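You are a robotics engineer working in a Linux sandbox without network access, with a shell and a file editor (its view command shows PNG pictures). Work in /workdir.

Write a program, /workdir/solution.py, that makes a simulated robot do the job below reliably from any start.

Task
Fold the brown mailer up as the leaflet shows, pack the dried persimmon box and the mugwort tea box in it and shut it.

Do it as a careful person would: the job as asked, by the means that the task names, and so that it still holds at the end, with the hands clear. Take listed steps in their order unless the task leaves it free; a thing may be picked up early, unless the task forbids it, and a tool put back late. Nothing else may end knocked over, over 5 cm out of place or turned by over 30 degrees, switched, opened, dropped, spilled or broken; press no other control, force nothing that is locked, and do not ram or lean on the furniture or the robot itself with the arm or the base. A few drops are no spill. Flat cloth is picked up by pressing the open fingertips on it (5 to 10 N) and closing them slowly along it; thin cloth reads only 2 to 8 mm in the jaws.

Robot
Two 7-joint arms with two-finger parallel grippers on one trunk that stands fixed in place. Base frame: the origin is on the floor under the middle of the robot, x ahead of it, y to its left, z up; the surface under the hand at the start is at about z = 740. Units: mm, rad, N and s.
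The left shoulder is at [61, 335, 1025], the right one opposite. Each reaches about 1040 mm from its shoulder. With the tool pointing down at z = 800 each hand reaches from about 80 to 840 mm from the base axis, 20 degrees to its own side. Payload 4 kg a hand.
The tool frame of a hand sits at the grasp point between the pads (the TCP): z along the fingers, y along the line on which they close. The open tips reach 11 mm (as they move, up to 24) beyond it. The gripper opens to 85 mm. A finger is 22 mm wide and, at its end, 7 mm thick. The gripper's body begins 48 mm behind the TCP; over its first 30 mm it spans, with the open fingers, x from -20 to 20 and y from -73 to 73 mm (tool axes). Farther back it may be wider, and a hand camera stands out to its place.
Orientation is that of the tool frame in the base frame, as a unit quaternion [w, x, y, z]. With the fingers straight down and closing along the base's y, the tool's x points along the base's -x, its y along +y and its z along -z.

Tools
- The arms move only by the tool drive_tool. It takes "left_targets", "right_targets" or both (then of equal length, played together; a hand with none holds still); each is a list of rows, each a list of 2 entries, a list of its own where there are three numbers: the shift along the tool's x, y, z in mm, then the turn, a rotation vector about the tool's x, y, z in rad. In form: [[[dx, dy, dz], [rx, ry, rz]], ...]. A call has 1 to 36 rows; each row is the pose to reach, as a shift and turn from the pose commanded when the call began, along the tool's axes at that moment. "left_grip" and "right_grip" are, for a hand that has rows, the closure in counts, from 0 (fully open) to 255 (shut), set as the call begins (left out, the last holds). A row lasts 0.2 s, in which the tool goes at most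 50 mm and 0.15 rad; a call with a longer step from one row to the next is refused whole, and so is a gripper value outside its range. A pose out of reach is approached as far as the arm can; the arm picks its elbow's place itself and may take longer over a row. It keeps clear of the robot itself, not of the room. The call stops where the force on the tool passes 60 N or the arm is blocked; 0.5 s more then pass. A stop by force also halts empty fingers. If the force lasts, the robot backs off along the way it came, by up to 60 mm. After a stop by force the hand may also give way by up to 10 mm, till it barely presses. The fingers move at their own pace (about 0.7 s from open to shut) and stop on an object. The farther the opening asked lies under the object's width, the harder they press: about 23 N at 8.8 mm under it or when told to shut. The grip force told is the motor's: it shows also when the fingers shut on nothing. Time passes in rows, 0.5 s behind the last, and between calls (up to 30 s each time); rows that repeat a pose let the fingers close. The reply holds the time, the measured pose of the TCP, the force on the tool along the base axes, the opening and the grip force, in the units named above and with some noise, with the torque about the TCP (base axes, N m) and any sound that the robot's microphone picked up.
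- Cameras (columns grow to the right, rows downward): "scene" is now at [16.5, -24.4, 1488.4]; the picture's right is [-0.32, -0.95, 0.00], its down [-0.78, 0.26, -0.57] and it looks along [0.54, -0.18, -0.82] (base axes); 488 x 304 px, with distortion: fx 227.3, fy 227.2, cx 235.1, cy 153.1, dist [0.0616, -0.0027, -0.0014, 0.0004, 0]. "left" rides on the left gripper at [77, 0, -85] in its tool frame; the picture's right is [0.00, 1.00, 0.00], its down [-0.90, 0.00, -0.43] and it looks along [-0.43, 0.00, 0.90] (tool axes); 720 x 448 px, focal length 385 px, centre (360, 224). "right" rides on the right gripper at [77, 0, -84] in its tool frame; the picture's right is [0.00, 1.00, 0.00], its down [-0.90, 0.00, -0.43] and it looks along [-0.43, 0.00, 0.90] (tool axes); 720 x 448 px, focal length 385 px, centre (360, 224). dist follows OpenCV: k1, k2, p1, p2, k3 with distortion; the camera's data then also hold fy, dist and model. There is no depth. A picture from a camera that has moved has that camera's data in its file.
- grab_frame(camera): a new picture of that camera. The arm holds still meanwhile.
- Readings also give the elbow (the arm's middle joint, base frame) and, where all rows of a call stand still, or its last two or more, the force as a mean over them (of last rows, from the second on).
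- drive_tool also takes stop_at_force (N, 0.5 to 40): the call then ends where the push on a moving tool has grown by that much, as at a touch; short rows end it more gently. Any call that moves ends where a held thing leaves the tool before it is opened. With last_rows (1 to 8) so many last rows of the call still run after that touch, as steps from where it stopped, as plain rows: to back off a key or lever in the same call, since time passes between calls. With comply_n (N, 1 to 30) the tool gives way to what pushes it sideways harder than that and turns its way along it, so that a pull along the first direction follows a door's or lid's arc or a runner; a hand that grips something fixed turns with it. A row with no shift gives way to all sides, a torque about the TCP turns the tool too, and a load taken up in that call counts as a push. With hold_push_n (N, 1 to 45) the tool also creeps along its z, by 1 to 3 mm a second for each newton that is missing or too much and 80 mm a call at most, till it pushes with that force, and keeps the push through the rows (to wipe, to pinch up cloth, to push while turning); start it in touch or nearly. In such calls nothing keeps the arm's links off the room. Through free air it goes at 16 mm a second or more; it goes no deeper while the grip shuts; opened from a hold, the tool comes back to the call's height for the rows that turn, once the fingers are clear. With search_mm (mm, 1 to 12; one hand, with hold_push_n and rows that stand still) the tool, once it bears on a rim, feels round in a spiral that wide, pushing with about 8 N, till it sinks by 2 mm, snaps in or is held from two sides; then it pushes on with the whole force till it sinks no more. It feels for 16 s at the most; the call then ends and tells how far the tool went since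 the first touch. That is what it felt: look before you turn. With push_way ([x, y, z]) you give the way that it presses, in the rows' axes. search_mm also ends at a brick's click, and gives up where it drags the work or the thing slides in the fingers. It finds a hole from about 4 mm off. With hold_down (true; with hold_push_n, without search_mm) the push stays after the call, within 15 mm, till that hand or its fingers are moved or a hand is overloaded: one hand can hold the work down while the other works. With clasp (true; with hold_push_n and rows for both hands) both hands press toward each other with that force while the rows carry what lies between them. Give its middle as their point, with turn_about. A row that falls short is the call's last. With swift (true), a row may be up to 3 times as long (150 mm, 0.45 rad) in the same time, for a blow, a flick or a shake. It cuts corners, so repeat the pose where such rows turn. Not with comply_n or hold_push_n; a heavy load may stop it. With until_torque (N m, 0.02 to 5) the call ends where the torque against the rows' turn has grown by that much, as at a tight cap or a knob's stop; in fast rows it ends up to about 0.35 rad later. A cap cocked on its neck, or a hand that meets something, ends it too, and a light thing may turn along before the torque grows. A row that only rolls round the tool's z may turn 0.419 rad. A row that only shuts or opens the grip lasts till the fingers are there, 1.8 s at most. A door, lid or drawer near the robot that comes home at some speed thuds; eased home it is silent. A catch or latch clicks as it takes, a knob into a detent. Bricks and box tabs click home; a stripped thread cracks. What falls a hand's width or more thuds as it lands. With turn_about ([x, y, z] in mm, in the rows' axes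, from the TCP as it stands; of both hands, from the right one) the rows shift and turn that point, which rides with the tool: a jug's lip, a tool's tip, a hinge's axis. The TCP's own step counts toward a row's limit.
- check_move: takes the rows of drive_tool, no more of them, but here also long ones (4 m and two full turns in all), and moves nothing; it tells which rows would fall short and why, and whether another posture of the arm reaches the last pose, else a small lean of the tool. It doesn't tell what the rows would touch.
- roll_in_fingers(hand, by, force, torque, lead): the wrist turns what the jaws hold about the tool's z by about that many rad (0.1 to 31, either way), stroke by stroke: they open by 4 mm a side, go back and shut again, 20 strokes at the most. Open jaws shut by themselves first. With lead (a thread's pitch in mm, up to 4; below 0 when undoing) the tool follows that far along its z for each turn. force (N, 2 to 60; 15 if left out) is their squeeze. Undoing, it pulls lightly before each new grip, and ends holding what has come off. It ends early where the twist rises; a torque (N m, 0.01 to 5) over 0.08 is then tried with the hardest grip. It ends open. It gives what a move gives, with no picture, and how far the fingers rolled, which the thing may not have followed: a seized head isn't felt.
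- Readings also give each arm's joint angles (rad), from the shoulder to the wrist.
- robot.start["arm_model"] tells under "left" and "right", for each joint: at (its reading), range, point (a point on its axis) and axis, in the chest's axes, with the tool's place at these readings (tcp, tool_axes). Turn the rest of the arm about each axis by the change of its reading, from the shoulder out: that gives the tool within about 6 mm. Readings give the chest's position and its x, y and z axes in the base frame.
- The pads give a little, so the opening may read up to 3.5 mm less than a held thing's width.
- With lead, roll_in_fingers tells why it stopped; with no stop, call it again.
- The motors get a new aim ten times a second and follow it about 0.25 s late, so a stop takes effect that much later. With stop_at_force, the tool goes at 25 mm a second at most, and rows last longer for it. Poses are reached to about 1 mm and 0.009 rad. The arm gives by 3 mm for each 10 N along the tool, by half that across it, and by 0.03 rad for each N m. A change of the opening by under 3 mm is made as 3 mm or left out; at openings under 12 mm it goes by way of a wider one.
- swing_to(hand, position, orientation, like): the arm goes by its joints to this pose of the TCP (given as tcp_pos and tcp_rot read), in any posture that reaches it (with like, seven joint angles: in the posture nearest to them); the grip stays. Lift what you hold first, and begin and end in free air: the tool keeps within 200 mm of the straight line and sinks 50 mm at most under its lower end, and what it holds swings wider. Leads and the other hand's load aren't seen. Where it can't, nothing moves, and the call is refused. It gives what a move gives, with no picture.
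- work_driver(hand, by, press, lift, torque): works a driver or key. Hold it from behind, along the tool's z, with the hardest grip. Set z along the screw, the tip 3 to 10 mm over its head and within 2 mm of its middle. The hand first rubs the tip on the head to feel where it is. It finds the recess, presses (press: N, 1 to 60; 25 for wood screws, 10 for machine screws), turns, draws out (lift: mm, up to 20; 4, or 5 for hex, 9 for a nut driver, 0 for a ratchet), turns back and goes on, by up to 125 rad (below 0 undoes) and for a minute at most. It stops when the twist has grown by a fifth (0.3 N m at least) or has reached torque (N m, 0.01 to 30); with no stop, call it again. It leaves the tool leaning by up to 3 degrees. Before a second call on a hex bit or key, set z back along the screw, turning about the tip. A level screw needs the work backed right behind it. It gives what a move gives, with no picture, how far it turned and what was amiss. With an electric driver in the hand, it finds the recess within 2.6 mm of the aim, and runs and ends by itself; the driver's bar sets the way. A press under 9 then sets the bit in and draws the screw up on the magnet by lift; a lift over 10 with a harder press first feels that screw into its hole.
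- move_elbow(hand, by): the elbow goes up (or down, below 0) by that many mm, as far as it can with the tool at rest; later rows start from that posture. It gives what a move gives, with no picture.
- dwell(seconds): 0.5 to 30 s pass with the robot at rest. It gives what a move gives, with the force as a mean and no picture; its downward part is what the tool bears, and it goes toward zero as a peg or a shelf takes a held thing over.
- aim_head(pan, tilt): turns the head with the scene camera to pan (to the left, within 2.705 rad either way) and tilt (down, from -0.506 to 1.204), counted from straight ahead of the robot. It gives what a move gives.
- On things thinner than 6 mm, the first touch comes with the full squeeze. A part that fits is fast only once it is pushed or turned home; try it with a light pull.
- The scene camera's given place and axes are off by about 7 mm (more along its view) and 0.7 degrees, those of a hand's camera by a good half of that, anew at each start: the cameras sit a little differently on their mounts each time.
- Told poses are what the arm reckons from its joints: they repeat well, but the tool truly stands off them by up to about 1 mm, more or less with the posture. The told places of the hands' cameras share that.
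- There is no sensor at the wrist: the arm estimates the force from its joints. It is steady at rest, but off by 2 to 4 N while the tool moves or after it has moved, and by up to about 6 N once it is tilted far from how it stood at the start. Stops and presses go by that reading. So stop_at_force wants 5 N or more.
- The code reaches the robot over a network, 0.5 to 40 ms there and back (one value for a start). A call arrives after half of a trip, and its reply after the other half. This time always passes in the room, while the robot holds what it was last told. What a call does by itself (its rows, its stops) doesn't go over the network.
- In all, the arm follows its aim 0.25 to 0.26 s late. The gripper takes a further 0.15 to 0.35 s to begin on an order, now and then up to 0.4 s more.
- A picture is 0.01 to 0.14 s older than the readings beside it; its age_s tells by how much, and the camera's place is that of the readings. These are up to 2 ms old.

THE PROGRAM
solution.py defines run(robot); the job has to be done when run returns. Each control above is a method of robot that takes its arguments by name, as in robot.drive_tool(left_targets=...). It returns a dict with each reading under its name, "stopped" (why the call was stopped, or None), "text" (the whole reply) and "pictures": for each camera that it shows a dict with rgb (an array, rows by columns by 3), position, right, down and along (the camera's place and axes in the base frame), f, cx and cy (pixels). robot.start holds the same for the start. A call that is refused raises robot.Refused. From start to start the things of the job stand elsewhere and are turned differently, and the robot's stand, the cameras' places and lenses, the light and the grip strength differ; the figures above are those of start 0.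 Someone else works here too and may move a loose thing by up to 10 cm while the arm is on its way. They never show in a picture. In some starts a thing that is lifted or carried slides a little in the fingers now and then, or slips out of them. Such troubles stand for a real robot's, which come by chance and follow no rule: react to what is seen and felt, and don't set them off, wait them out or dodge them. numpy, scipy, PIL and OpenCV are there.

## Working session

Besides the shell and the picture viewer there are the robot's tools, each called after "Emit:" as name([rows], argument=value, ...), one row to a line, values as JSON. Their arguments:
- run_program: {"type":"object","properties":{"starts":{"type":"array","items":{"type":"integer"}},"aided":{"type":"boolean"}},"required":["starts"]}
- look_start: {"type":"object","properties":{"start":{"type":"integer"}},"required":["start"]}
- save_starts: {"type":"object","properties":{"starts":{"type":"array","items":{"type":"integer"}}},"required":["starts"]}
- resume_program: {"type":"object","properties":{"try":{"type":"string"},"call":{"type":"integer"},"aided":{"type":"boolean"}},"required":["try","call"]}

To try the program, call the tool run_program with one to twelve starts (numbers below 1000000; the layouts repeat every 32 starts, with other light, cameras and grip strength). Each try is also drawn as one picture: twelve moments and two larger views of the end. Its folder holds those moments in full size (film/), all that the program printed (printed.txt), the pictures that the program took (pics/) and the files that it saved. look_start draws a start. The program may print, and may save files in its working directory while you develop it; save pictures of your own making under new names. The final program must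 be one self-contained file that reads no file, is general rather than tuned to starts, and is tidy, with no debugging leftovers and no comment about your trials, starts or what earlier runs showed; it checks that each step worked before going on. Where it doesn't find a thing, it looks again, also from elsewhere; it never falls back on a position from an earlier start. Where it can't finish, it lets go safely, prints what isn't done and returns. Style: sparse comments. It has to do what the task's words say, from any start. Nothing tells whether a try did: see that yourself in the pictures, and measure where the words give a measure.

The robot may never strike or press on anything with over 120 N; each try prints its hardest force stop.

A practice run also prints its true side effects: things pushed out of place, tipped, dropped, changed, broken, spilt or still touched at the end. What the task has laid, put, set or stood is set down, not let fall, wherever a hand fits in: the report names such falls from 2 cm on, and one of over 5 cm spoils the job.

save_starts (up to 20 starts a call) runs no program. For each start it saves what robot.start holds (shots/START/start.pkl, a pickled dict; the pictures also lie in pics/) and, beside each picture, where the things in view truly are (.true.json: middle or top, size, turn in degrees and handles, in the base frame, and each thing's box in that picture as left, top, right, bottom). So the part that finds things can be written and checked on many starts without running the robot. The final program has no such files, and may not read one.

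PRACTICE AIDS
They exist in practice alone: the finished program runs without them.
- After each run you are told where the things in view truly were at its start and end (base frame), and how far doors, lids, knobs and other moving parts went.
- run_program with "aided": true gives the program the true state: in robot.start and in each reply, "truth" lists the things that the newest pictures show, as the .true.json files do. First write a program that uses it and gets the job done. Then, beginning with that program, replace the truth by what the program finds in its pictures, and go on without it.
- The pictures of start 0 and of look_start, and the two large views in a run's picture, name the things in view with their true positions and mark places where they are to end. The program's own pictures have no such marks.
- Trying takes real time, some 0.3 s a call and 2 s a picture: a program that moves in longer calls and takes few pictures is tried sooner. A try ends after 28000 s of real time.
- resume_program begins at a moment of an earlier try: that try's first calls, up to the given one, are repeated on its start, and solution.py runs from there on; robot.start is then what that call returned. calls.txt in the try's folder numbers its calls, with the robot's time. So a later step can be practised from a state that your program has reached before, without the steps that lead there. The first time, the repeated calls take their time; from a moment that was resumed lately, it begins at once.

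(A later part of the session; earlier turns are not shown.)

View /workdir/tmp/a.png

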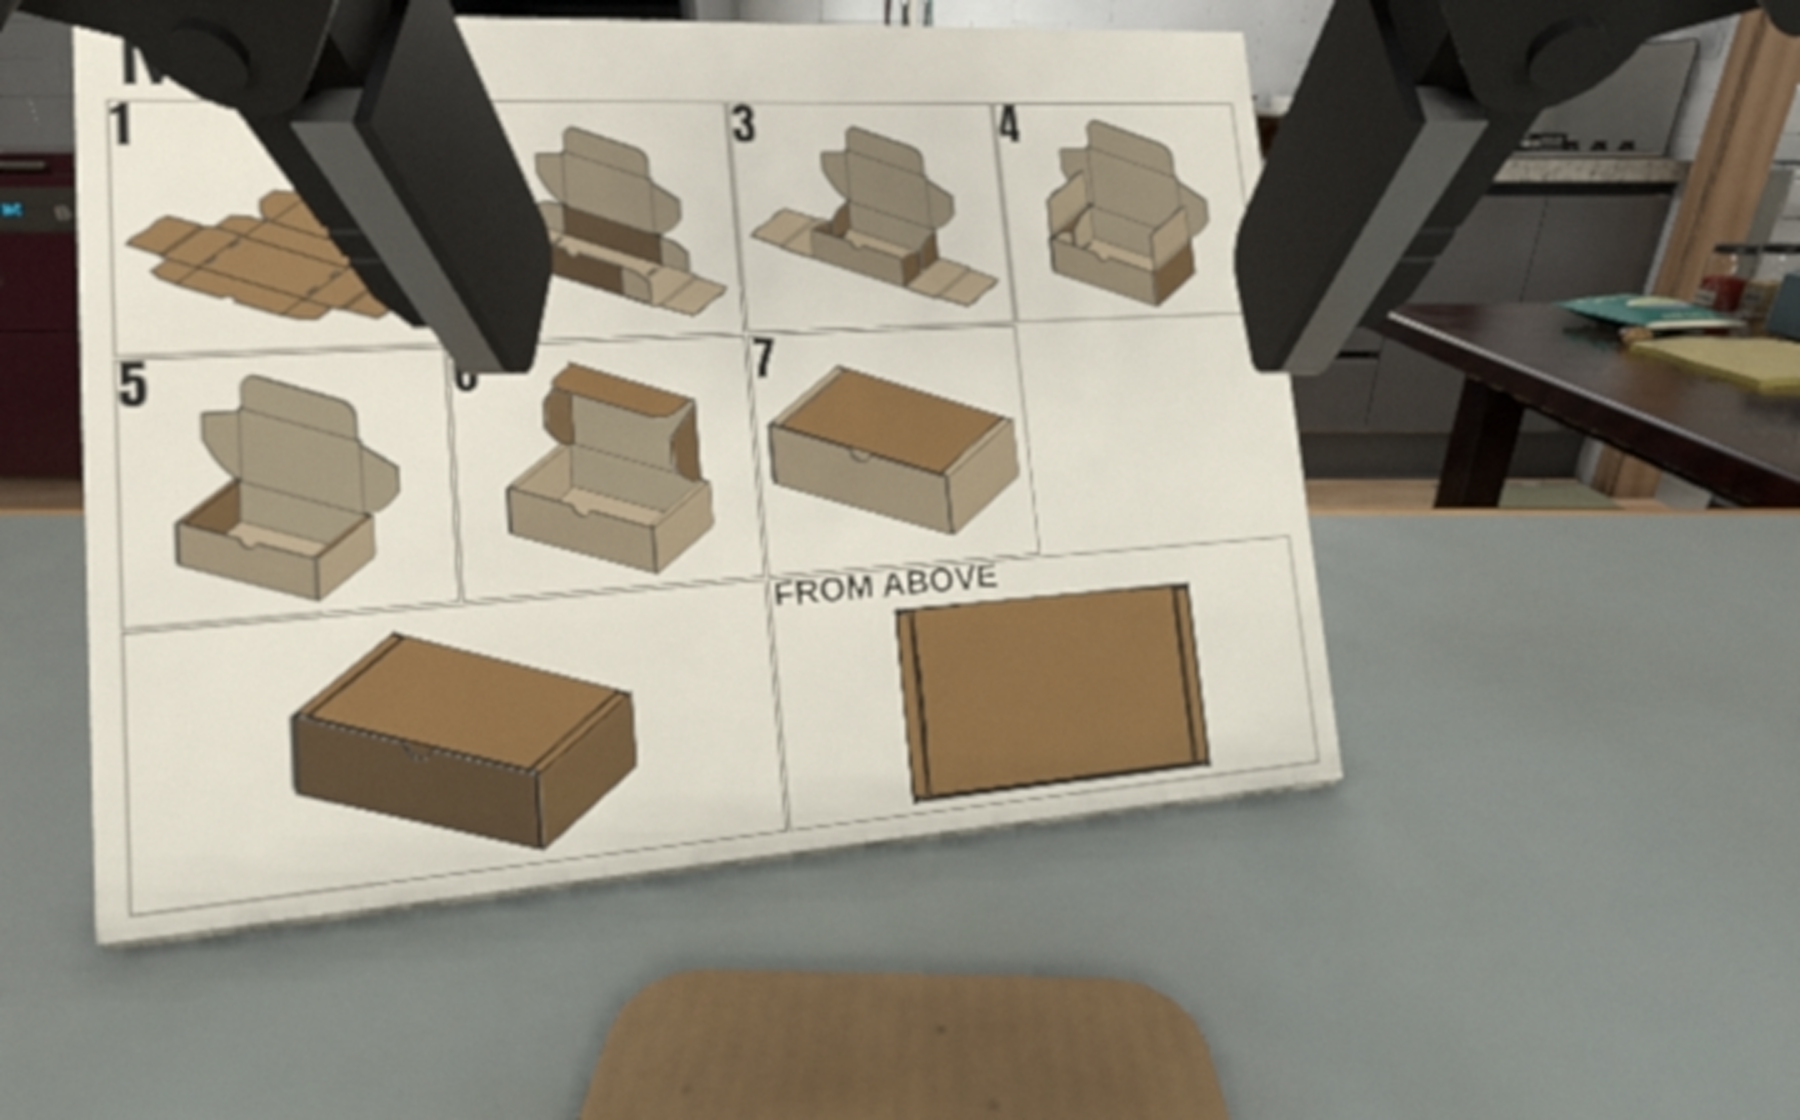

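View /workdir/tmp/b.png

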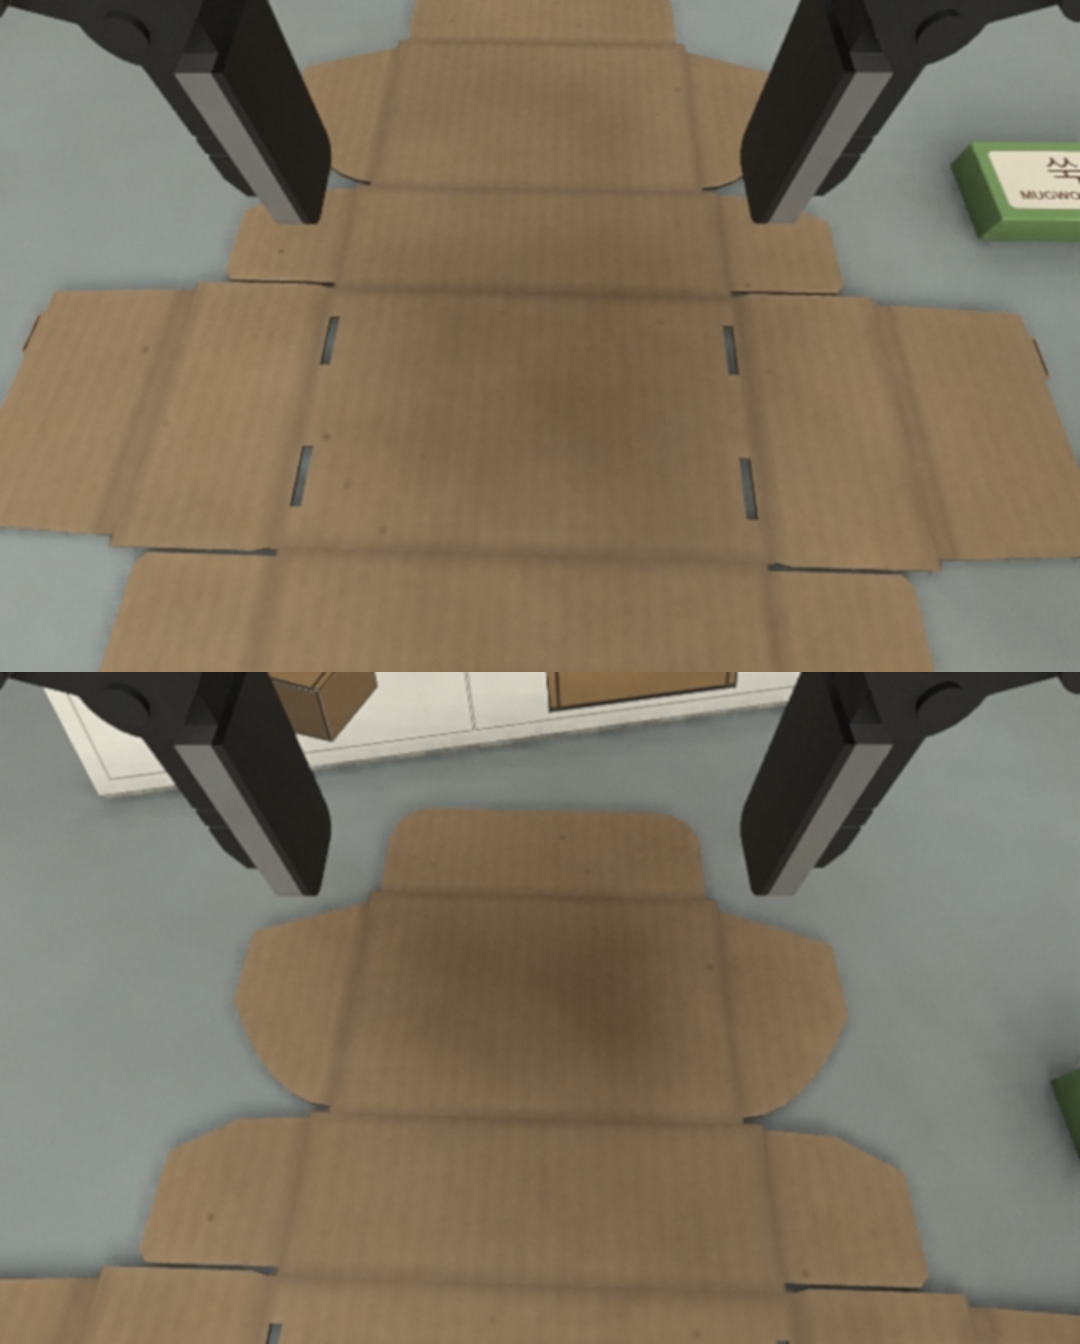

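View /workdir/runs/004_start0/film.png

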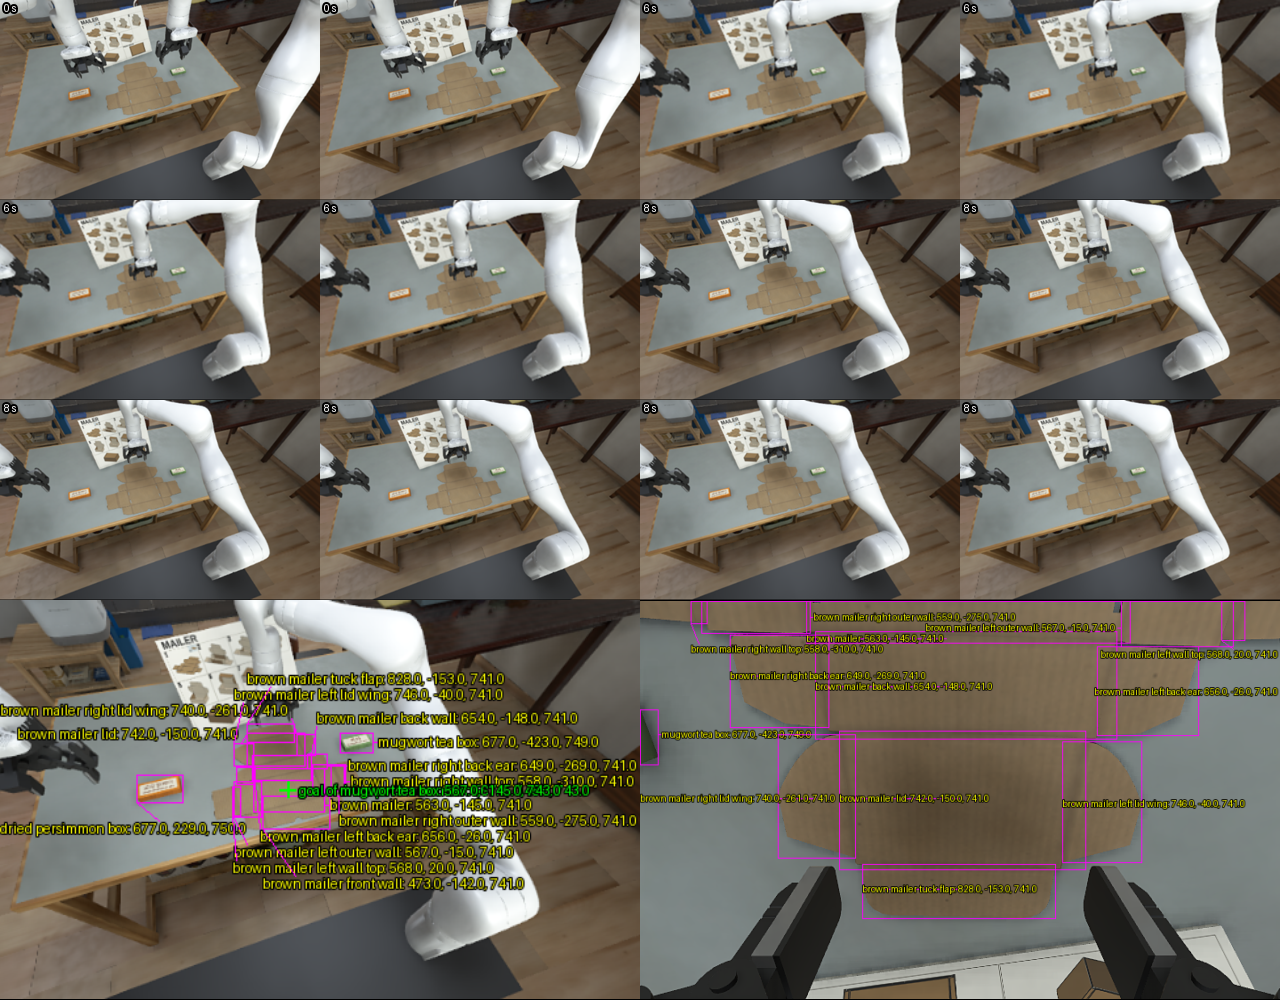

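```bash
cd /workdir; cat > tmp/geo.py <<'E'
import json,numpy as np,collections
acc=collections.defaultdict(list)
for s in range(32):
    th={}
    for c in ('scene','left','right'):
        for t in json.load(open(f'shots/{s}/pics/000_{c}.true.json'))['things']:
            th[t['name']]=t
    m=th['brown mailer']; a=np.radians(m['yaw']+90); c=np.array(m['centre'][:2])
    P={n[13:]:t for n,t in th.items() if 'moves' in t}
    if 'left inner wall' in P and 'right inner wall' in P:
        d=np.array(P['left inner wall']['centre'])-P['right inner wall']['centre']; a=np.arctan2(-d[0],d[1])
    R=np.array([[np.cos(a),np.sin(a)],[-np.sin(a),np.cos(a)]])
    for n,t in P.items():
        acc[n].append(np.r_[R@(t['pivot'][:2]-c),R@(t['centre'][:2]-c),t['pivot'][2]])
for n in sorted(acc): print(n,len(acc[n]),np.mean(acc[n],0).round(1),np.std(acc[n],0).max().round(1))
E
python3 tmp/geo.py; python3 -c "
import cv2
print(cv2.imread('/workdir/runs/004_start0/film/11_8s.png').shape)"; pip list 2>/dev/null | head -40; which gcc g++ cc
```

```text
back wall 21 [ 5.90e+01 -1.00e-01  9.08e+01 -1.00e-01  7.41e+02] 0.6
front wall 31 [-5.90e+01  1.00e-01 -9.02e+01  1.00e-01  7.41e+02] 0.5
left back ear 22 [ 91.3  95.   89.2 121.2 741. ] 0.6
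left front ear 27 [-91.2  95.  -89.1 121.1 741. ] 0.5
left inner wall 27 [2.000e-01 1.682e+02 0.000e+00 1.991e+02 7.410e+02] 0.5
left lid wing 11 [177.9  86.7 180.4 110.1 741.1] 0.8
left outer wall 28 [  0.   98.3   0.  129.9 741. ] 0.5
left wall top 28 [2.000e-01 1.612e+02 1.000e-01 1.649e+02 7.410e+02] 0.5
lid 3 [ 1.224e+02 -2.000e-01  1.796e+02 -2.000e-01  7.410e+02] 0.9
right back ear 23 [  91.3  -94.9   89.2 -121.2  741. ] 0.5
right front ear 26 [ -91.2  -94.9  -89.2 -121.   741. ] 0.5
right inner wall 27 [-1.000e-01 -1.680e+02 -1.000e-01 -1.991e+02  7.410e+02] 0.5
right lid wing 12 [ 177.7  -87.2  180.1 -110.6  741. ] 0.6
right outer wall 27 [  -0.   -98.3   -0.  -129.9  741. ] 0.5
right wall top 27 [   0.  -161.3    0.  -164.8  741. ] 0.4
tuck flap 1 [236.9  -2.3 265.3  -2.1 741. ] 0.0
(400, 640, 3)which: no gcc in (/usr/local/sbin:/usr/local/bin:/usr/sbin:/usr/bin:/sbin:/bin)
which: no g++ in (/usr/local/sbin:/usr/local/bin:/usr/sbin:/usr/bin:/sbin:/bin)
which: no cc in (/usr/local/sbin:/usr/local/bin:/usr/sbin:/usr/bin:/sbin:/bin)
```

```bash
cd /workdir; mkdir -p src; cat > src/core0.py <<'E'
import numpy as np, cv2
from scipy.spatial.transform import Rotation as Rot
HANDS=('left','right')
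def q2R(q): return Rot.from_quat([q[1],q[2],q[3],q[0]]).as_matrix()
def R2q(R):
    x,y,z,w=Rot.from_matrix(R).as_quat(); return [float(w),float(x),float(y),float(z)]
def rv(v): return Rot.from_rotvec(np.array(v,float)).as_matrix()
def lg(R): return Rot.from_matrix(R).as_rotvec()
def V(*a): return np.array(a,float)
def unit(v): v=np.array(v,float); return v/np.linalg.norm(v)
def Rx(d): return rv([np.radians(d),0,0])
def Ry(d): return rv([0,np.radians(d),0])
def Rz(d): return rv([0,0,np.radians(d)])
def sind(d): return np.sin(np.radians(d))
def cosd(d): return np.cos(np.radians(d))
def aim(z,x):
    z=unit(z); x=unit(np.array(x,float)-z*np.dot(x,z)); return np.column_stack([x,np.cross(z,x),z])
DOWN=np.diag([-1.,1,-1])
def tip_len(w):
    dy=37-(85.4-w)/2; return 11+np.sqrt(57.5**2-dy**2)-44
class Bot:
    def __init__(s,robot):
        s.r=robot; s.last=robot.start; s.cmd={}
        for h in HANDS: s.sync(h)
    def pose(s,h): return np.array(s.last[h+'_tcp_pos'],float),q2R(s.last[h+'_tcp_rot'])
    def force(s,h): return np.array(s.last[h+'_ft_force'],float)
    def sync(s,h): s.cmd[h]=s.pose(h)
    def move(s,left=None,right=None,step=40,turn=0.14,grips={},hold=0,**kw):
        way={h:[s.cmd[h]]+list(w) for h,w in(('left',left),('right',right)) if w is not None}
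        m=max(len(w) for w in way.values())
        for w in way.values(): w+= [w[-1]]*(m-len(w))
        rows={h:[] for h in way}
        for i in range(1,m):
            n=1
            for w in way.values():
                n=max(n,int(np.ceil(np.linalg.norm(w[i][0]-w[i-1][0])/step-1e-6)),int(np.ceil(np.linalg.norm(lg(w[i-1][1].T@w[i][1]))/turn)))
            for h,w in way.items():
                (p0,R0),(p1,R1)=w[i-1],w[i]; d=lg(R0.T@R1)
                rows[h]+=[(p0+(p1-p0)*k/n,R0@rv(d*k/n)) for k in range(1,n+1)]
        for h in rows: rows[h]+=[rows[h][-1]]*hold
        n=len(next(iter(rows.values())))
        for a in range(0,n,36):
            args=dict(kw)
            for h,r in rows.items():
                p0,R0=s.cmd[h]; out=[]; prev=np.zeros(3)
                for p,R in r[a:a+36]:
                    out.append([(R0.T@(p-p0)).tolist(),lg(R0.T@R).tolist()])
                args[h+'_targets']=out
                if h in grips and a==0: args[h+'_grip']=int(grips[h])
            s.last=s.r.drive_tool(**args)
            for h,r in rows.items(): s.cmd[h]=r[a:a+36][-1]
            if s.last['stopped']:
                for h in rows: s.sync(h)
                break
        return s.last
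    def go(s,h,p,R=None,grip=None,**kw):
        R=s.cmd[h][1] if R is None else R
        return s.move(**{h:[(np.array(p,float),R)]},grips={} if grip is None else {h:grip},**kw)
    def swing(s,h,p,R,like=None):
        kw={} if like is None else {'like':list(map(float,like))}
        s.last=s.r.swing_to(hand=h,position=list(map(float,p)),orientation=R2q(R),**kw); s.cmd[h]=(np.array(p,float),R)
    def pic(s,c):
        o=s.r.grab_frame(camera=c); s.truth=o.get('truth'); return o['pictures'][c]
    def log(s,tag):
        L=s.last; t=f"{tag} t{L.get('time')}"
        for h in HANDS:
            p,R=s.pose(h); t+=f" | {h[0]} {p.round(1).tolist()} e{(p-s.cmd[h][0]).round(1).tolist()} a{np.degrees(np.linalg.norm(lg(R.T@s.cmd[h][1]))):.1f} F{s.force(h).tolist()} o{L[h+'_opening']}"
        if L['stopped']: t+=' STOP '+str(L['stopped'])
        extra=[l for l in L['text'].split('\n') if not l.startswith(('time','left_','right_','chest','head','left joints','right joints'))]
        print(t.replace(', ',' '),*extra)
def things(o):
    t=o['truth']
    if isinstance(t,dict): t=t.get('things',t)
    return {x['name'].replace('brown mailer ',''):x for x in t}
def ang(o):
    T=things(o); m=T.get('brown mailer')
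    return ' '.join(f"{''.join(w[0] for w in n.split())}={t['now']:.0f}" for n,t in sorted(T.items()) if 'now' in t and abs(t['now'])>0.5)+(f" M{m['centre']} {m['yaw']} {m['tilt']}" if m else '')
E
cat src/core0.py > solution.py; cat >> solution.py <<'E'
def run(robot):
    b=Bot(robot)
    print(type(robot.start['truth']), str(robot.start['truth'])[:200])
    b.move(left=[(V(450,300,1020),DOWN)],right=[(V(560,-88,1000),Ry(25)@DOWN)],grips={'right':0}); b.log('a')
    b.pic('right')
    b.go('right',[700,-88,1000]); b.log('a'); b.pic('right')
    b.go('right',[600,-230,900]); b.log('a'); b.pic('right')
    b.go('right',[600,50,900]); b.log('a'); b.pic('right')
    b.go('right',[700,-88,900]); b.log('a'); b.pic('right')
    b.go('right',[540,-88,900]); b.log('a'); b.pic('right')
    b.go('right',[500,-200,950],DOWN)
    b.go('left',[500,50,900],aim([0,-1,-0.0],[0,0,1])); b.log('b')
    b.go('right',[500,-200,900],DOWN); b.log('b')
    b.pic('left')
    b.go('right',[500,-200,900],DOWN,grip=255); b.log('b')
    b.pic('left')
    b.go('right',[500,-200,900],Rz(90)@DOWN); b.log('b')
    b.pic('left')
    b.go('right',[500,-200,900],Rz(90)@DOWN,grip=0); b.log('b')
    b.pic('left')
    print(b.last.keys())
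E
```

```text
(no output)
```

Emit:
run_program(starts=[22], aided=true)

```text
start 22: the program ran to its end; ended at 25 s after 22 calls; force stops 0; side effects: none; picture: runs/005_start22/film.png
truly, at the start (base frame, mm): brown mailer middle [555.0, -88.0, 741.0], turned -89.0 degrees; dried persimmon box middle [680.0, 295.0, 750.0], turned -90.0 degrees; brown mailer inside top [559.0, -88.0, 743.0], turned -89.0 degrees; mugwort tea box middle [680.0, -375.0, 749.0], turned -90.0 degrees; brown mailer right inner wall middle [560.0, -287.0, 741.0], turned to 0.0 degrees (shut 90.0, open 0.0); brown mailer right wall top middle [559.0, -253.0, 741.0], turned to 0.0 degrees (shut 90.0, open 0.0); brown mailer right front ear middle [469.0, -211.0, 741.0], turned to -0.0 degrees (shut 90.0, open 0.0); brown mailer right outer wall middle [558.0, -218.0, 741.0], turned to -0.0 degrees (shut 90.0, open 0.0); brown mailer left front ear middle [464.0, 31.0, 741.0], turned to -0.0 degrees (shut 90.0, open 0.0); brown mailer left inner wall middle [551.0, 111.0, 741.0], turned to 0.0 degrees (shut 90.0, open 0.0); brown mailer left wall top middle [552.0, 77.0, 741.0], turned to 0.0 degrees (shut 90.0, open 0.0); brown mailer left outer wall middle [553.0, 42.0, 741.0], turned to -0.0 degrees (shut 90.0, open 0.0); brown mailer right back ear middle [647.0, -207.0, 741.0], turned to 0.0 degrees (shut 90.0, open 0.0); brown mailer front wall middle [465.0, -90.0, 741.0], turned to 0.0 degrees (shut 90.0, open 0.0); brown mailer left back ear middle [642.0, 35.0, 741.0], turned to 0.0 degrees (shut 90.0, open 0.0); brown mailer right lid wing middle [738.0, -194.0, 741.0], turned to 0.0 degrees (shut 90.0, open 0.0)
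truly, at the end (base frame, mm): brown mailer middle [555.0, -88.0, 741.0], turned -89.0 degrees; dried persimmon box middle [680.0, 295.0, 750.0], turned -90.0 degrees; brown mailer inside top [559.0, -88.0, 743.0], turned -89.0 degrees; mugwort tea box middle [680.0, -375.0, 749.0], turned -90.0 degrees; brown mailer left front ear middle [464.0, 31.0, 741.0], turned to -0.0 degrees (shut 90.0, open 0.0); brown mailer left outer wall middle [553.0, 42.0, 741.0], turned to -0.0 degrees (shut 90.0, open 0.0); brown mailer right front ear middle [469.0, -211.0, 741.0], turned to -0.0 degrees (shut 90.0, open 0.0); brown mailer left inner wall middle [551.0, 111.0, 741.0], turned to 0.0 degrees (shut 90.0, open 0.0); brown mailer front wall middle [465.0, -90.0, 741.0], turned to 0.0 degrees (shut 90.0, open 0.0); brown mailer left back ear middle [642.0, 35.0, 741.0], turned to 0.0 degrees (shut 90.0, open 0.0); brown mailer right wall top middle [559.0, -253.0, 741.0], turned to 0.0 degrees (shut 90.0, open 0.0); brown mailer right outer wall middle [558.0, -218.0, 741.0], turned to -0.0 degrees (shut 90.0, open 0.0); brown mailer back wall middle [646.0, -86.0, 741.0], turned to -0.0 degrees (shut 90.0, open 0.0); brown mailer right inner wall middle [560.0, -287.0, 741.0], turned to 0.0 degrees (shut 90.0, open 0.0); brown mailer left lid wing middle [733.0, 26.0, 741.0], turned to 0.0 degrees (shut 90.0, open 0.0); brown mailer lid middle [735.0, -84.0, 741.0], turned to -0.0 degrees (shut 90.0, open 0.0)
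truly, parts that move: brown mailer right inner wall turns from 90 (shut) to 0 (open) degrees: 0 at the start, 0 to 0 on the way, 0 at the end; brown mailer right wall top turns from 90 (shut) to 0 (open) degrees: 0 at the start, 0 to 0 on the way, 0 at the end; brown mailer right front ear turns from 90 (shut) to 0 (open) degrees: -0 at the start, -0 to -0 on the way, -0 at the end; brown mailer right outer wall turns from 90 (shut) to 0 (open) degrees: -0 at the start, -0 to -0 on the way, -0 at the end; brown mailer left front ear turns from 90 (shut) to 0 (open) degrees: -0 at the start, -0 to -0 on the way, -0 at the end; brown mailer left inner wall turns from 90 (shut) to 0 (open) degrees: 0 at the start, 0 to 0 on the way, 0 at the end; brown mailer left wall top turns from 90 (shut) to 0 (open) degrees: 0 at the start, 0 to 0 on the way, 0 at the end; brown mailer left outer wall turns from 90 (shut) to 0 (open) degrees: -0 at the start, -0 to -0 on the way, -0 at the end
name': 'dried persimmon box', 'centre': [680.0, 295.0,
a t2.0 | l [449.1 274.6 1023.9] e[-0.9 -25.4 3.9] a0.1 F[-0.4 -0.2 2.5] o85.2 | r [547.3 -134.9 998.5] e[-12.7 -46.9 -1.5] a4.9 F[-1.4 -1.2 0.8] o85.2 right hand out of reach, approached as far as the arm can: row 6 (row 6: joint 6, 7 at its end (1 is at the shoulder); short by 11.0 mm and 0.017 rad)
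a t2.8 | l [449.3 273.6 1024.1] e[-0.7 -26.4 4.1] a0.0 F[-0.3 -0.5 2.5] o85.2 | r [550.9 -136.3 999.0] e[-149.1 -48.3 -1.0] a5.0 F[-1.9 -2.2 1.2] o85.2 right hand out of reach, approached as far as the arm can: row 1 (row 1: joint 6, 7 at its end (1 is at the shoulder); short by 32.0 mm and 0.0 rad)
a t4.6 | l [449.3 273.7 1024.0] e[-0.7 -26.3 4.0] a0.0 F[-0.6 0.1 1.7] o85.2 | r [460.5 -278.2 890.0] e[-139.5 -48.2 -10.0] a5.0 F[-0.8 -0.2 1.4] o85.2
a t7.6 | l [449.3 273.7 1024.0] e[-0.7 -26.3 4.0] a0.0 F[0.0 0.0 1.1] o85.2 | r [459.5 1.3 891.1] e[-140.5 -48.7 -8.9] a5.0 F[0.0 -1.3 0.4] o85.2
a t10.0 | l [449.3 273.7 1024.0] e[-0.7 -26.3 4.0] a0.0 F[0.5 0.0 1.2] o85.2 | r [559.5 -135.6 899.7] e[-140.5 -47.6 -0.3] a5.0 F[-1.4 -2.3 2.1] o85.2
a t12.1 | l [449.3 273.7 1024.1] e[-0.7 -26.3 4.1] a0.0 F[-0.4 0.5 2.3] o85.2 | r [400.1 -136.9 885.6] e[-139.9 -48.9 -14.4] a5.0 F[-1.4 -0.9 1.0] o85.2
b t17.1 | l [499.5 24.2 903.7] e[-0.5 -25.8 3.7] a0.0 F[-1.3 -2.3 5.0] o85.2 | r [356.9 -248.6 930.8] e[-143.1 -48.6 -19.2] a5.2 F[0.2 0.4 0.8] o85.2
b t18.0 | l [499.4 24.3 903.9] e[-0.6 -25.7 3.9] a0.0 F[-1.0 -2.7 4.8] o85.2 | r [361.4 -249.0 881.0] e[-138.6 -49.0 -19.0] a5.0 F[-0.2 -0.2 2.5] o85.2
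b t19.8 | l [499.4 24.4 903.9] e[-0.6 -25.6 3.9] a0.2 F[-1.1 -2.6 4.8] o85.2 | r [361.2 -248.6 881.2] e[-138.8 -48.6 -18.8] a5.2 F[-0.4 -0.7 1.0] o0.0
b t22.9 | l [499.4 24.3 903.9] e[-0.6 -25.7 3.9] a0.2 F[0.6 -1.8 3.6] o85.2 | r [361.4 -249.0 881.4] e[-138.6 -49.0 -18.6] a5.3 F[0.0 -1.4 1.6] o0.0
b t24.7 | l [499.4 24.4 903.9] e[-0.6 -25.6 3.9] a0.0 F[0.7 -1.8 3.6] o85.2 | r [361.6 -249.0 881.5] e[-138.4 -49.0 -18.5] a5.3 F[0.0 -0.5 1.7] o85.2
dict_keys(['stopped', 'text', 'time', 'left_tcp_pos', 'left_tcp_rot', 'left_ft_force', 'left_mean force', 'left_wrist_torque', 'left_opening', 'left_grip_force', 'left_joint angles', 'left_elbow', 'right_tcp_pos', 'right_tcp_rot', 'right_ft_force', 'right_mean force', 'right_wrist_torque', 'right_opening', 'right_grip_force', 'right_joint angles', 'right_elbow', "right joints allow a turn about the tool's z of", 'chest position', 'chest axes', 'head pan, tilt', 'truth', 'pictures'])
```

```bash
cd /workdir; ls runs/005_start22/pics/*.png; python3 -c "
import cv2,numpy as np,glob
f=sorted(glob.glob('runs/005_start22/pics/*_left.png'))[1:]
im=[cv2.imread(x) for x in f]
cv2.imwrite('tmp/a.png',np.vstack([np.hstack(im[:2]),np.hstack(im[2:4])]))
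"
```

```text
runs/005_start22/pics/000_left.png
runs/005_start22/pics/000_right.png
runs/005_start22/pics/000_scene.png
runs/005_start22/pics/002_right.png
runs/005_start22/pics/004_right.png
runs/005_start22/pics/006_right.png
runs/005_start22/pics/009_right.png
runs/005_start22/pics/011_right.png
runs/005_start22/pics/013_right.png
runs/005_start22/pics/018_left.png
runs/005_start22/pics/021_left.png
runs/005_start22/pics/023_left.png
runs/005_start22/pics/025_left.png
```

View /workdir/tmp/a.png

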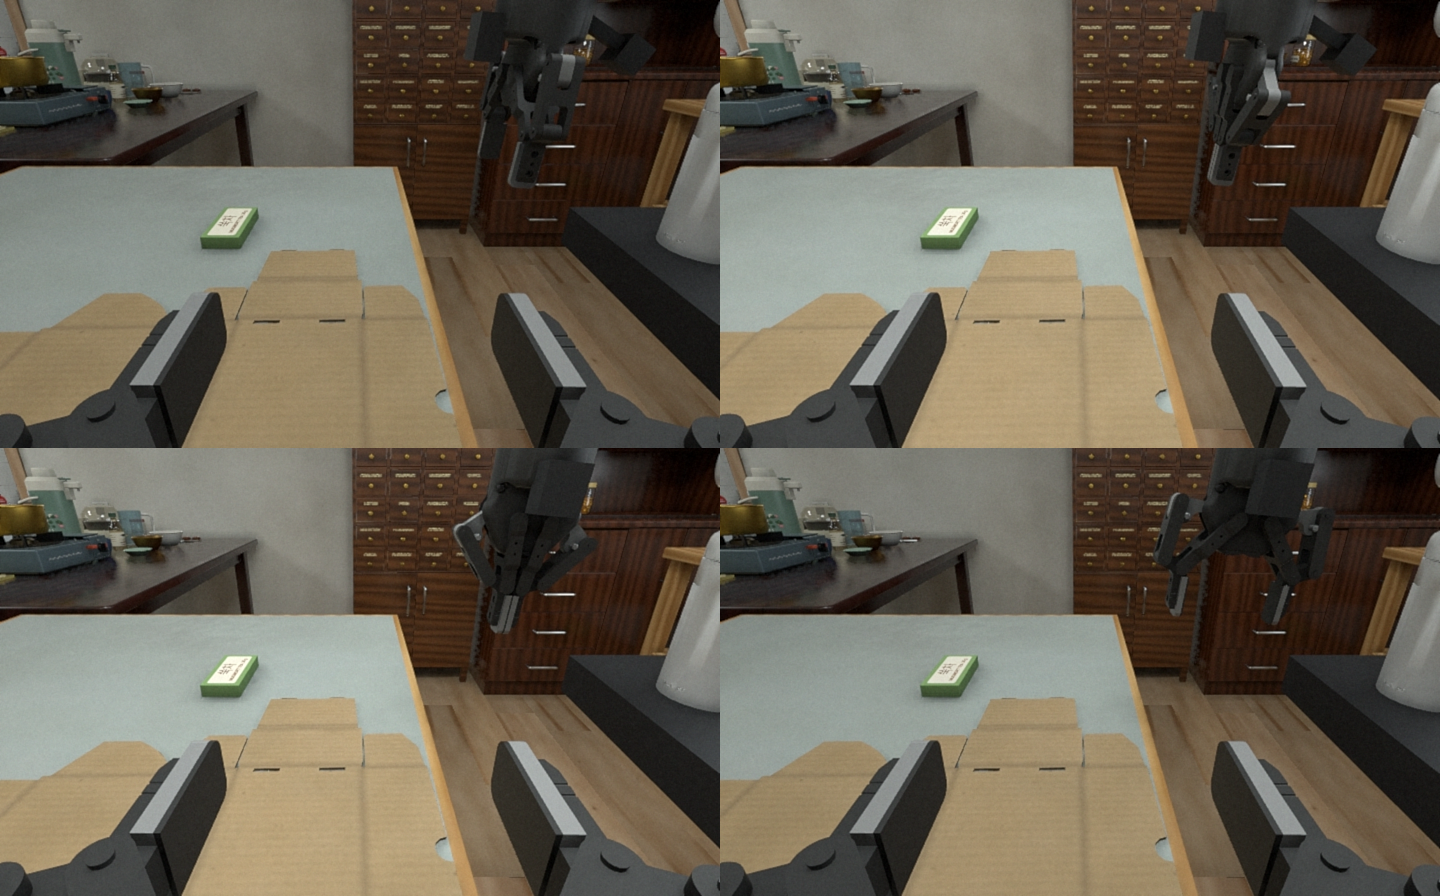

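```bash
cd /workdir; cat > src/kin0.py <<'E'
ARM_MODEL=None
class Arm:
    def __init__(s,m,chest=(0,0,1024.7)):
        s.q0=np.array(m['at']); s.lim=np.array(m['range']); s.pt=np.array(m['point'])+chest
        s.ax=np.array([unit(a) for a in m['axis']]); s.tcp=np.array(m['tcp'])+chest
        s.R0=Rot.from_matrix(np.array(m['tool_axes']).T).as_matrix()
        s.K=np.array([[[0,-a[2],a[1]],[a[2],0,-a[0]],[-a[1],a[0],0]] for a in s.ax]); s.K2=s.K@s.K
    def fk(s,q):
        R=np.eye(3); t=np.zeros(3); P=np.zeros((7,3)); A=np.zeros((7,3))
        d=q-s.q0; M=np.eye(3)+np.sin(d)[:,None,None]*s.K+(1-np.cos(d))[:,None,None]*s.K2
        for i in range(7):
            P[i]=R@s.pt[i]+t; A[i]=R@s.ax[i]; R=R@M[i]; t=P[i]-R@s.pt[i]
        return R@s.tcp+t,R@s.R0,P,A
    def ik(s,p,R,q,iters=60,ease=0.0):
        q=np.array(q,float); mid=s.lim.mean(1); half=(s.lim[:,1]-s.lim[:,0])/2
        for k in range(iters):
            pp,RR,P,A=s.fk(q); e=np.r_[(p-pp)/300,lg(R@RR.T)]
            if np.linalg.norm(e)<1e-4 and (not ease or k>iters-20): break
            J=np.vstack([np.cross(A,pp-P).T/300,A.T]); Ji=J.T@np.linalg.inv(J@J.T+1e-4*np.eye(6))
            dq=Ji@e
            if ease and k<iters-20: dq-=ease*(np.eye(7)-Ji@J)@(((q-mid)/half)**5)
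            q=np.clip(q+dq*min(1,0.4/np.abs(dq).max()),s.lim[:,0],s.lim[:,1])
        return q,np.linalg.norm(e)*300
    def margin(s,q): return np.minimum(q-s.lim[:,0],s.lim[:,1]-q)
    def best(s,p,R,seed):
        out=[]
        for j7 in(-2,0,2):
            q=np.array(seed,float); q[6]=j7
            q,e=s.ik(p,R,q,60,0.3); out.append((e>1,-min(s.margin(q).min(),0.5)+0.05*np.abs(q-seed)[:6].sum(),q))
        out.sort(key=lambda o:o[:2]); return out[0][2],not out[0][0]
SEED={'left':V(-0.28,0.6,-0.5,1.4,0.2,1.3,0),'right':V(-0.16,0.6,-0.5,1.4,0.2,1.3,0)}
E
python3 - <<'E'
import pickle
d=pickle.load(open('/workdir/shots/0/start.pkl','rb'))
s=open('/workdir/src/kin0.py').read().replace('ARM_MODEL=None','ARM_MODEL='+repr(d['arm_model']))
open('/workdir/src/kin0.py','w').write(s)
E
cat > tmp/k.py <<'E'
exec(open('src/core0.py').read()); exec(open('src/kin0.py').read())
import pickle
np.set_printoptions(precision=2,suppress=True,linewidth=150)
A={h:Arm(ARM_MODEL[h]) for h in HANDS}
for s in range(0,32,3):
    d=pickle.load(open(f'shots/{s}/start.pkl','rb'))
    print(s,[ (np.array(d[h+'_joint angles']),(A[h].fk(np.array(d[h+'_joint angles']))[0]-d[h+'_tcp_pos']).round(1),np.array(d[h+'_tcp_pos']).round()) for h in HANDS])
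p,R,_,_=A['right'].fk(V(-0.072, 0.812, -0.785, 1.403, 1.302, 0.775, 1.934)); print(p,R2q(R))
E
python3 tmp/k.py | sed 's/array//g'
```

```text
0 [(([ 0.23,  0.62, -0.48,  1.15,  0.27,  1.44,  2.48]), ([-0.1, -0.2, -0.3]), ([ 537.,   85., 1020.])), (([-0.62,  0.59, -1.34,  1.48,  0.57,  1.52,  2.44]), ([-0.2,  0.2, -0. ]), ([ 475., -264., 1057.]))]
3 [(([ 0.24,  0.63, -0.51,  1.1 ,  0.29,  1.47,  2.46]), ([ 0.3, -0.4, -0.2]), ([ 538.,   76., 1028.])), (([ 0.53,  0.48,  0.93,  1.52, -0.39,  1.34, -2.71]), ([-0.2,  0.4,  0.3]), ([ 515., -357., 1012.]))]
6 [(([ 0.04,  0.59, -0.64,  1.32,  0.35,  1.35,  2.47]), ([-0.3,  0.7,  0.2]), ([527., 132., 998.])), (([ 0.46,  0.4 ,  0.89,  1.61, -0.32,  1.29, -2.65]), ([-0.5,  0.3,  0.1]), ([ 483., -400., 1012.]))]
9 [(([-0.15,  0.23, -0.65,  1.57,  0.14,  1.39,  2.63]), ([-0.2,  0.1,  0.4]), ([ 418.,  193., 1069.])), (([-0.62,  0.68, -1.11,  1.47,  0.61,  1.36,  2.62]), ([ 0.1, -0.2,  0. ]), ([ 532., -332.,  984.]))]
12 [(([ 0.02,  0.6 , -0.7 ,  1.28,  0.38,  1.4 ,  2.44]), ([ 0.1,  0.8, -0.4]), ([ 528.,  128., 1012.])), (([-0.28,  0.52, -0.93,  1.36,  0.41,  1.47,  2.52]), ([ 0. , -0.2,  0. ]), ([ 502., -206., 1052.]))]
15 [(([-0.04,  0.54, -0.63,  1.42,  0.32,  1.28,  2.53]), ([0.2, 0.6, 0.4]), ([517., 167., 992.])), (([-0.72,  0.55, -1.39,  1.46,  0.54,  1.57,  2.49]), ([-0. , -0.2, -0.5]), ([ 463., -285., 1080.]))]
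18 [(([-0.12,  0.53, -0.75,  1.35,  0.36,  1.4 ,  2.52]), ([-0.4, -0.1, -0.6]), ([ 514.,  176., 1032.])), (([-0.11,  0.33, -0.76,  1.49,  0.23,  1.41,  2.48]), ([ 0.1,  0. , -0.2]), ([ 432., -157., 1066.]))]
21 [(([ 0.45,  0.5 , -0.29,  1.42,  0.14,  1.24,  2.39]), ([0.3, 0.2, 0.6]), ([458.,  40., 984.])), (([ 0.44,  0.61,  0.91,  1.35, -0.47,  1.41, -2.69]), ([-0.3, -0.6,  0.3]), ([ 566., -365., 1004.]))]
24 [(([-0.13,  0.45, -0.63,  1.41,  0.26,  1.37,  2.64]), ([ 0.1,  0.3, -0.3]), ([ 503.,  205., 1036.])), (([-0.87,  0.43, -0.03,  1.46,  0.01,  1.25, -2.3 ]), ([ 0.1,  0.2, -0.5]), ([ 371., -686., 1000.]))]
27 [(([-0.43,  0.61, -1.21,  1.42,  0.57,  1.49,  2.4 ]), ([ 0.1, -0.3,  0.2]), ([ 497.,  221., 1043.])), (([-0.82,  0.45, -0.04,  1.51,  0.02,  1.19, -2.37]), ([-0. ,  0.3, -0.1]), ([ 392., -665.,  979.]))]
30 [(([-0.11,  0.53, -0.7 ,  1.45,  0.35,  1.29,  2.53]), ([0. , 0.2, 0. ]), ([512., 181., 994.])), (([-0.38,  0.58, -0.93,  1.41,  0.46,  1.38,  2.58]), ([ 0.2, -0.4, -0.2]), ([ 525., -252., 1014.]))]
[ 760.56 -150.31  960.02] [0.340902058527239, 4.7737463487141605e-05, 0.9400971151110226, -0.0017883995522309966]
```

```bash
cd /workdir; cat > src/dev0.py <<'E'
ARMS={h:Arm(ARM_MODEL[h]) for h in HANDS}
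def fly(b,h,p,R):
    q,ok=ARMS[h].best(p,R,SEED[h])
    if not ok: print('NO IK',h,p)
    b.swing(h,p,R,q)
class Frame:
    def __init__(s,x,y,yaw,z=740.): s.o=V(x,y,z); s.R=Rz(yaw); s.yaw=yaw
    def tip(s,p,R,w=0): 
        R=s.R@R; return s.o+s.R@np.array(p,float)-R[:,2]*tip_len(w),R
    def loc(s,b,h,w=0):
        p,R=b.pose(h); return s.R.T@(p+R[:,2]*tip_len(w)-s.o)
def true_frame(o):
    m=things(o)['brown mailer']; return Frame(m['centre'][0],m['centre'][1],m['yaw']+90)
E
cat src/core0.py src/kin0.py src/dev0.py > solution.py; cat >> solution.py <<'E'
def run(robot):
    b=Bot(robot); F=Frame(555,-88,1.2)
    R=aim([0.42,0,-0.9],[1,0,0])
    fly(b,'right',V(560,-88,1000),R); b.log('a'); b.pic('right')
    for p in([700,-88,1000],[600,-230,900],[600,50,900],[720,-88,900],[540,-88,900]):
        b.go('right',p); b.pic('right')
    b.log('a')
    b.go('right',[550,-200,950])
    fly(b,'right',V(550,-200,900),DOWN)
    fly(b,'left',V(520,0,910),aim([0,-cosd(25),sind(25)*0],[0,0,1])); b.log('b')
    b.pic('left')
    b.go('right',[550,-200,900],DOWN,grip=255); b.pic('left')
    b.go('right',[550,-200,900],Rz(90)@DOWN); b.pic('left')
    b.go('right',[550,-200,900],Rz(90)@DOWN,grip=0); b.pic('left')
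    b.log('b')
    RL=aim([0,-sind(20),-cosd(20)],[0,1,0])
    fly(b,'left',*F.tip([0,60,120],RL,85))
    b.move(left=[F.tip([0,60,15],RL,85)],right=[F.tip([-135,-50,100],DOWN)],grips={'right':255}); b.log('c')
    b.move(left=[F.tip([0,60,-5],RL,85)],stop_at_force=12); b.log('hold')
    b.move(right=[F.tip([-132,-50,8],DOWN)]); b.log('c')
    b.move(right=[F.tip([-132,-50,-5],DOWN)],stop_at_force=5,step=1); b.log('touch'); print(F.loc(b,'right'))
    b.pic('right'); b.pic('scene')
E
```

```text
(no output)
```

Emit:
run_program(starts=[22], aided=true)

```text
start 22: the program ran to its end; ended at 57 s after 29 calls; force stops 0; side effects: parcel is still touched; parcel front is still touched; picture: runs/006_start22/film.png
truly, at the start (base frame, mm): brown mailer middle [555.0, -88.0, 741.0], turned -89.0 degrees; dried persimmon box middle [680.0, 295.0, 750.0], turned -90.0 degrees; brown mailer inside top [559.0, -88.0, 743.0], turned -89.0 degrees; mugwort tea box middle [680.0, -375.0, 749.0], turned -90.0 degrees; brown mailer right inner wall middle [560.0, -287.0, 741.0], turned to 0.0 degrees (shut 90.0, open 0.0); brown mailer right wall top middle [559.0, -253.0, 741.0], turned to 0.0 degrees (shut 90.0, open 0.0); brown mailer right front ear middle [469.0, -211.0, 741.0], turned to -0.0 degrees (shut 90.0, open 0.0); brown mailer right outer wall middle [558.0, -218.0, 741.0], turned to -0.0 degrees (shut 90.0, open 0.0); brown mailer left front ear middle [464.0, 31.0, 741.0], turned to -0.0 degrees (shut 90.0, open 0.0); brown mailer left inner wall middle [551.0, 111.0, 741.0], turned to 0.0 degrees (shut 90.0, open 0.0); brown mailer left wall top middle [552.0, 77.0, 741.0], turned to 0.0 degrees (shut 90.0, open 0.0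); brown mailer left outer wall middle [553.0, 42.0, 741.0], turned to -0.0 degrees (shut 90.0, open 0.0); brown mailer right back ear middle [647.0, -207.0, 741.0], turned to 0.0 degrees (shut 90.0, open 0.0); brown mailer front wall middle [465.0, -90.0, 741.0], turned to 0.0 degrees (shut 90.0, open 0.0); brown mailer left back ear middle [642.0, 35.0, 741.0], turned to 0.0 degrees (shut 90.0, open 0.0); brown mailer right lid wing middle [738.0, -194.0, 741.0], turned to 0.0 degrees (shut 90.0, open 0.0)
truly, at the end (base frame, mm): brown mailer middle [555.0, -88.0, 741.0], turned -89.0 degrees; dried persimmon box middle [680.0, 295.0, 750.0], turned -90.0 degrees; brown mailer inside top [559.0, -88.0, 743.0], turned -89.0 degrees; mugwort tea box middle [680.0, -375.0, 749.0], turned -90.0 degrees; brown mailer front wall middle [465.0, -90.0, 741.0], turned to 0.0 degrees (shut 90.0, open 0.0); brown mailer left outer wall middle [553.0, 42.0, 742.0], turned to 0.0 degrees (shut 90.0, open 0.0); brown mailer left wall top middle [552.0, 77.0, 742.0], turned to -0.0 degrees (shut 90.0, open 0.0); brown mailer left front ear middle [464.0, 31.0, 742.0], turned to 0.0 degrees (shut 90.0, open 0.0); brown mailer back wall middle [646.0, -86.0, 741.0], turned to -0.0 degrees (shut 90.0, open 0.0); brown mailer right front ear middle [469.0, -211.0, 741.0], turned to 0.0 degrees (shut 90.0, open 0.0); brown mailer left inner wall middle [551.0, 111.0, 742.0], turned to -0.0 degrees (shut 90.0, open 0.0); brown mailer right outer wall middle [558.0, -218.0, 742.0], turned to 0.0 degrees (shut 90.0, open 0.0); brown mailer right wall top middle [559.0, -253.0, 742.0], turned to -0.0 degrees (shut 90.0, open 0.0); brown mailer lid middle [735.0, -84.0, 741.0], turned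 to 0.0 degrees (shut 90.0, open 0.0); brown mailer right back ear middle [647.0, -207.0, 742.0], turned to -0.0 degrees (shut 90.0, open 0.0); brown mailer right inner wall middle [560.0, -287.0, 742.0], turned to -0.0 degrees (shut 90.0, open 0.0)
truly, parts that move: brown mailer right inner wall turns from 90 (shut) to 0 (open) degrees: 0 at the start, 0 to 0 on the way, -0 at the end; brown mailer right wall top turns from 90 (shut) to 0 (open) degrees: 0 at the start, 0 to 0 on the way, -0 at the end; brown mailer right front ear turns from 90 (shut) to 0 (open) degrees: -0 at the start, -0 to -0 on the way, 0 at the end; brown mailer right outer wall turns from 90 (shut) to 0 (open) degrees: -0 at the start, -0 to -0 on the way, 0 at the end; brown mailer left front ear turns from 90 (shut) to 0 (open) degrees: -0 at the start, -0 to -0 on the way, 0 at the end; brown mailer left inner wall turns from 90 (shut) to 0 (open) degrees: 0 at the start, 0 to 0 on the way, -0 at the end; brown mailer left wall top turns from 90 (shut) to 0 (open) degrees: 0 at the start, 0 to 0 on the way, -0 at the end; brown mailer left outer wall turns from 90 (shut) to 0 (open) degrees: -0 at the start, -0 to -0 on the way, 0 at the end
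a t5.7 | l [444.8 116.3 1045.9] e[0.0 0.0 0.0] a0.0 F[0.6 1.0 0.7] o85.2 | r [560.1 -87.8 999.9] e[0.1 0.2 -0.1] a0.3 F[0.2 1.3 1.0] o85.2
a t14.6 | l [444.8 116.5 1045.8] e[0.0 0.2 -0.1] a0.0 F[1.0 0.4 1.7] o85.2 | r [539.2 -129.2 900.5] e[-0.8 -41.2 0.5] a0.1 F[-0.4 0.9 0.9] o85.2
b t29.7 | l [520.1 0.3 909.9] e[0.1 0.3 -0.1] a0.0 F[-2.6 -1.0 4.8] o85.2 | r [550.3 -200.3 900.3] e[0.3 -0.3 0.3] a0.3 F[-1.8 0.5 1.2] o85.2
b t36.2 | l [519.9 -0.0 909.9] e[-0.1 -0.0 -0.1] a0.0 F[-2.3 -1.9 4.3] o85.2 | r [548.7 -199.2 900.3] e[-1.3 0.8 0.3] a23.9 F[-1.3 0.6 1.7] o85.2
c t51.6 | l [553.8 -24.4 764.9] e[0.1 -0.2 -0.6] a0.2 F[-0.2 1.6 2.6] o85.2 | r [454.8 -93.1 863.8] e[33.7 47.7 -0.4] a23.9 F[-0.4 -0.8 0.6] o0.0
hold t53.1 | l [554.1 -24.4 756.6] e[0.0 0.0 0.0] a0.0 F[-0.7 0.9 4.8] o85.2 | r [455.0 -93.2 863.9] e[33.9 47.6 -0.3] a23.7 F[0.5 -0.2 0.7] o0.0 STOP stopped in row 1 (left hand): the force on the tool changed by as much as was asked; the commanded pose now lies on the row's line as far along as the tool got stopped in row 1 (left hand): the force on the tool changed by as much as was asked; the commanded pose now lies on the row's line, as far along as the tool got
c t54.3 | l [554.1 -24.7 756.7] e[0.0 -0.3 0.1] a0.2 F[-0.5 0.1 4.4] o85.2 | r [457.7 -94.4 771.4] e[33.6 46.4 -0.8] a23.7 F[-1.3 -1.1 3.8] o0.0
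touch t56.8 | l [554.1 -24.6 756.7] e[0.0 -0.2 0.1] a0.2 F[-0.3 -0.2 4.2] o85.2 | r [457.8 -95.0 766.8] e[0.0 0.0 0.0] a0.0 F[0.2 -0.7 2.4] o0.0 STOP stopped in row 10 (right hand): the force on the tool changed by as much as was asked; the commanded pose now lies on the row's line as far along as the tool got stopped in row 10 (right hand): the force on the tool changed by as much as was asked; the commanded pose now lies on the row's line, as far along as the tool got
[-97.28842608  -5.02058181   2.58331607]
```

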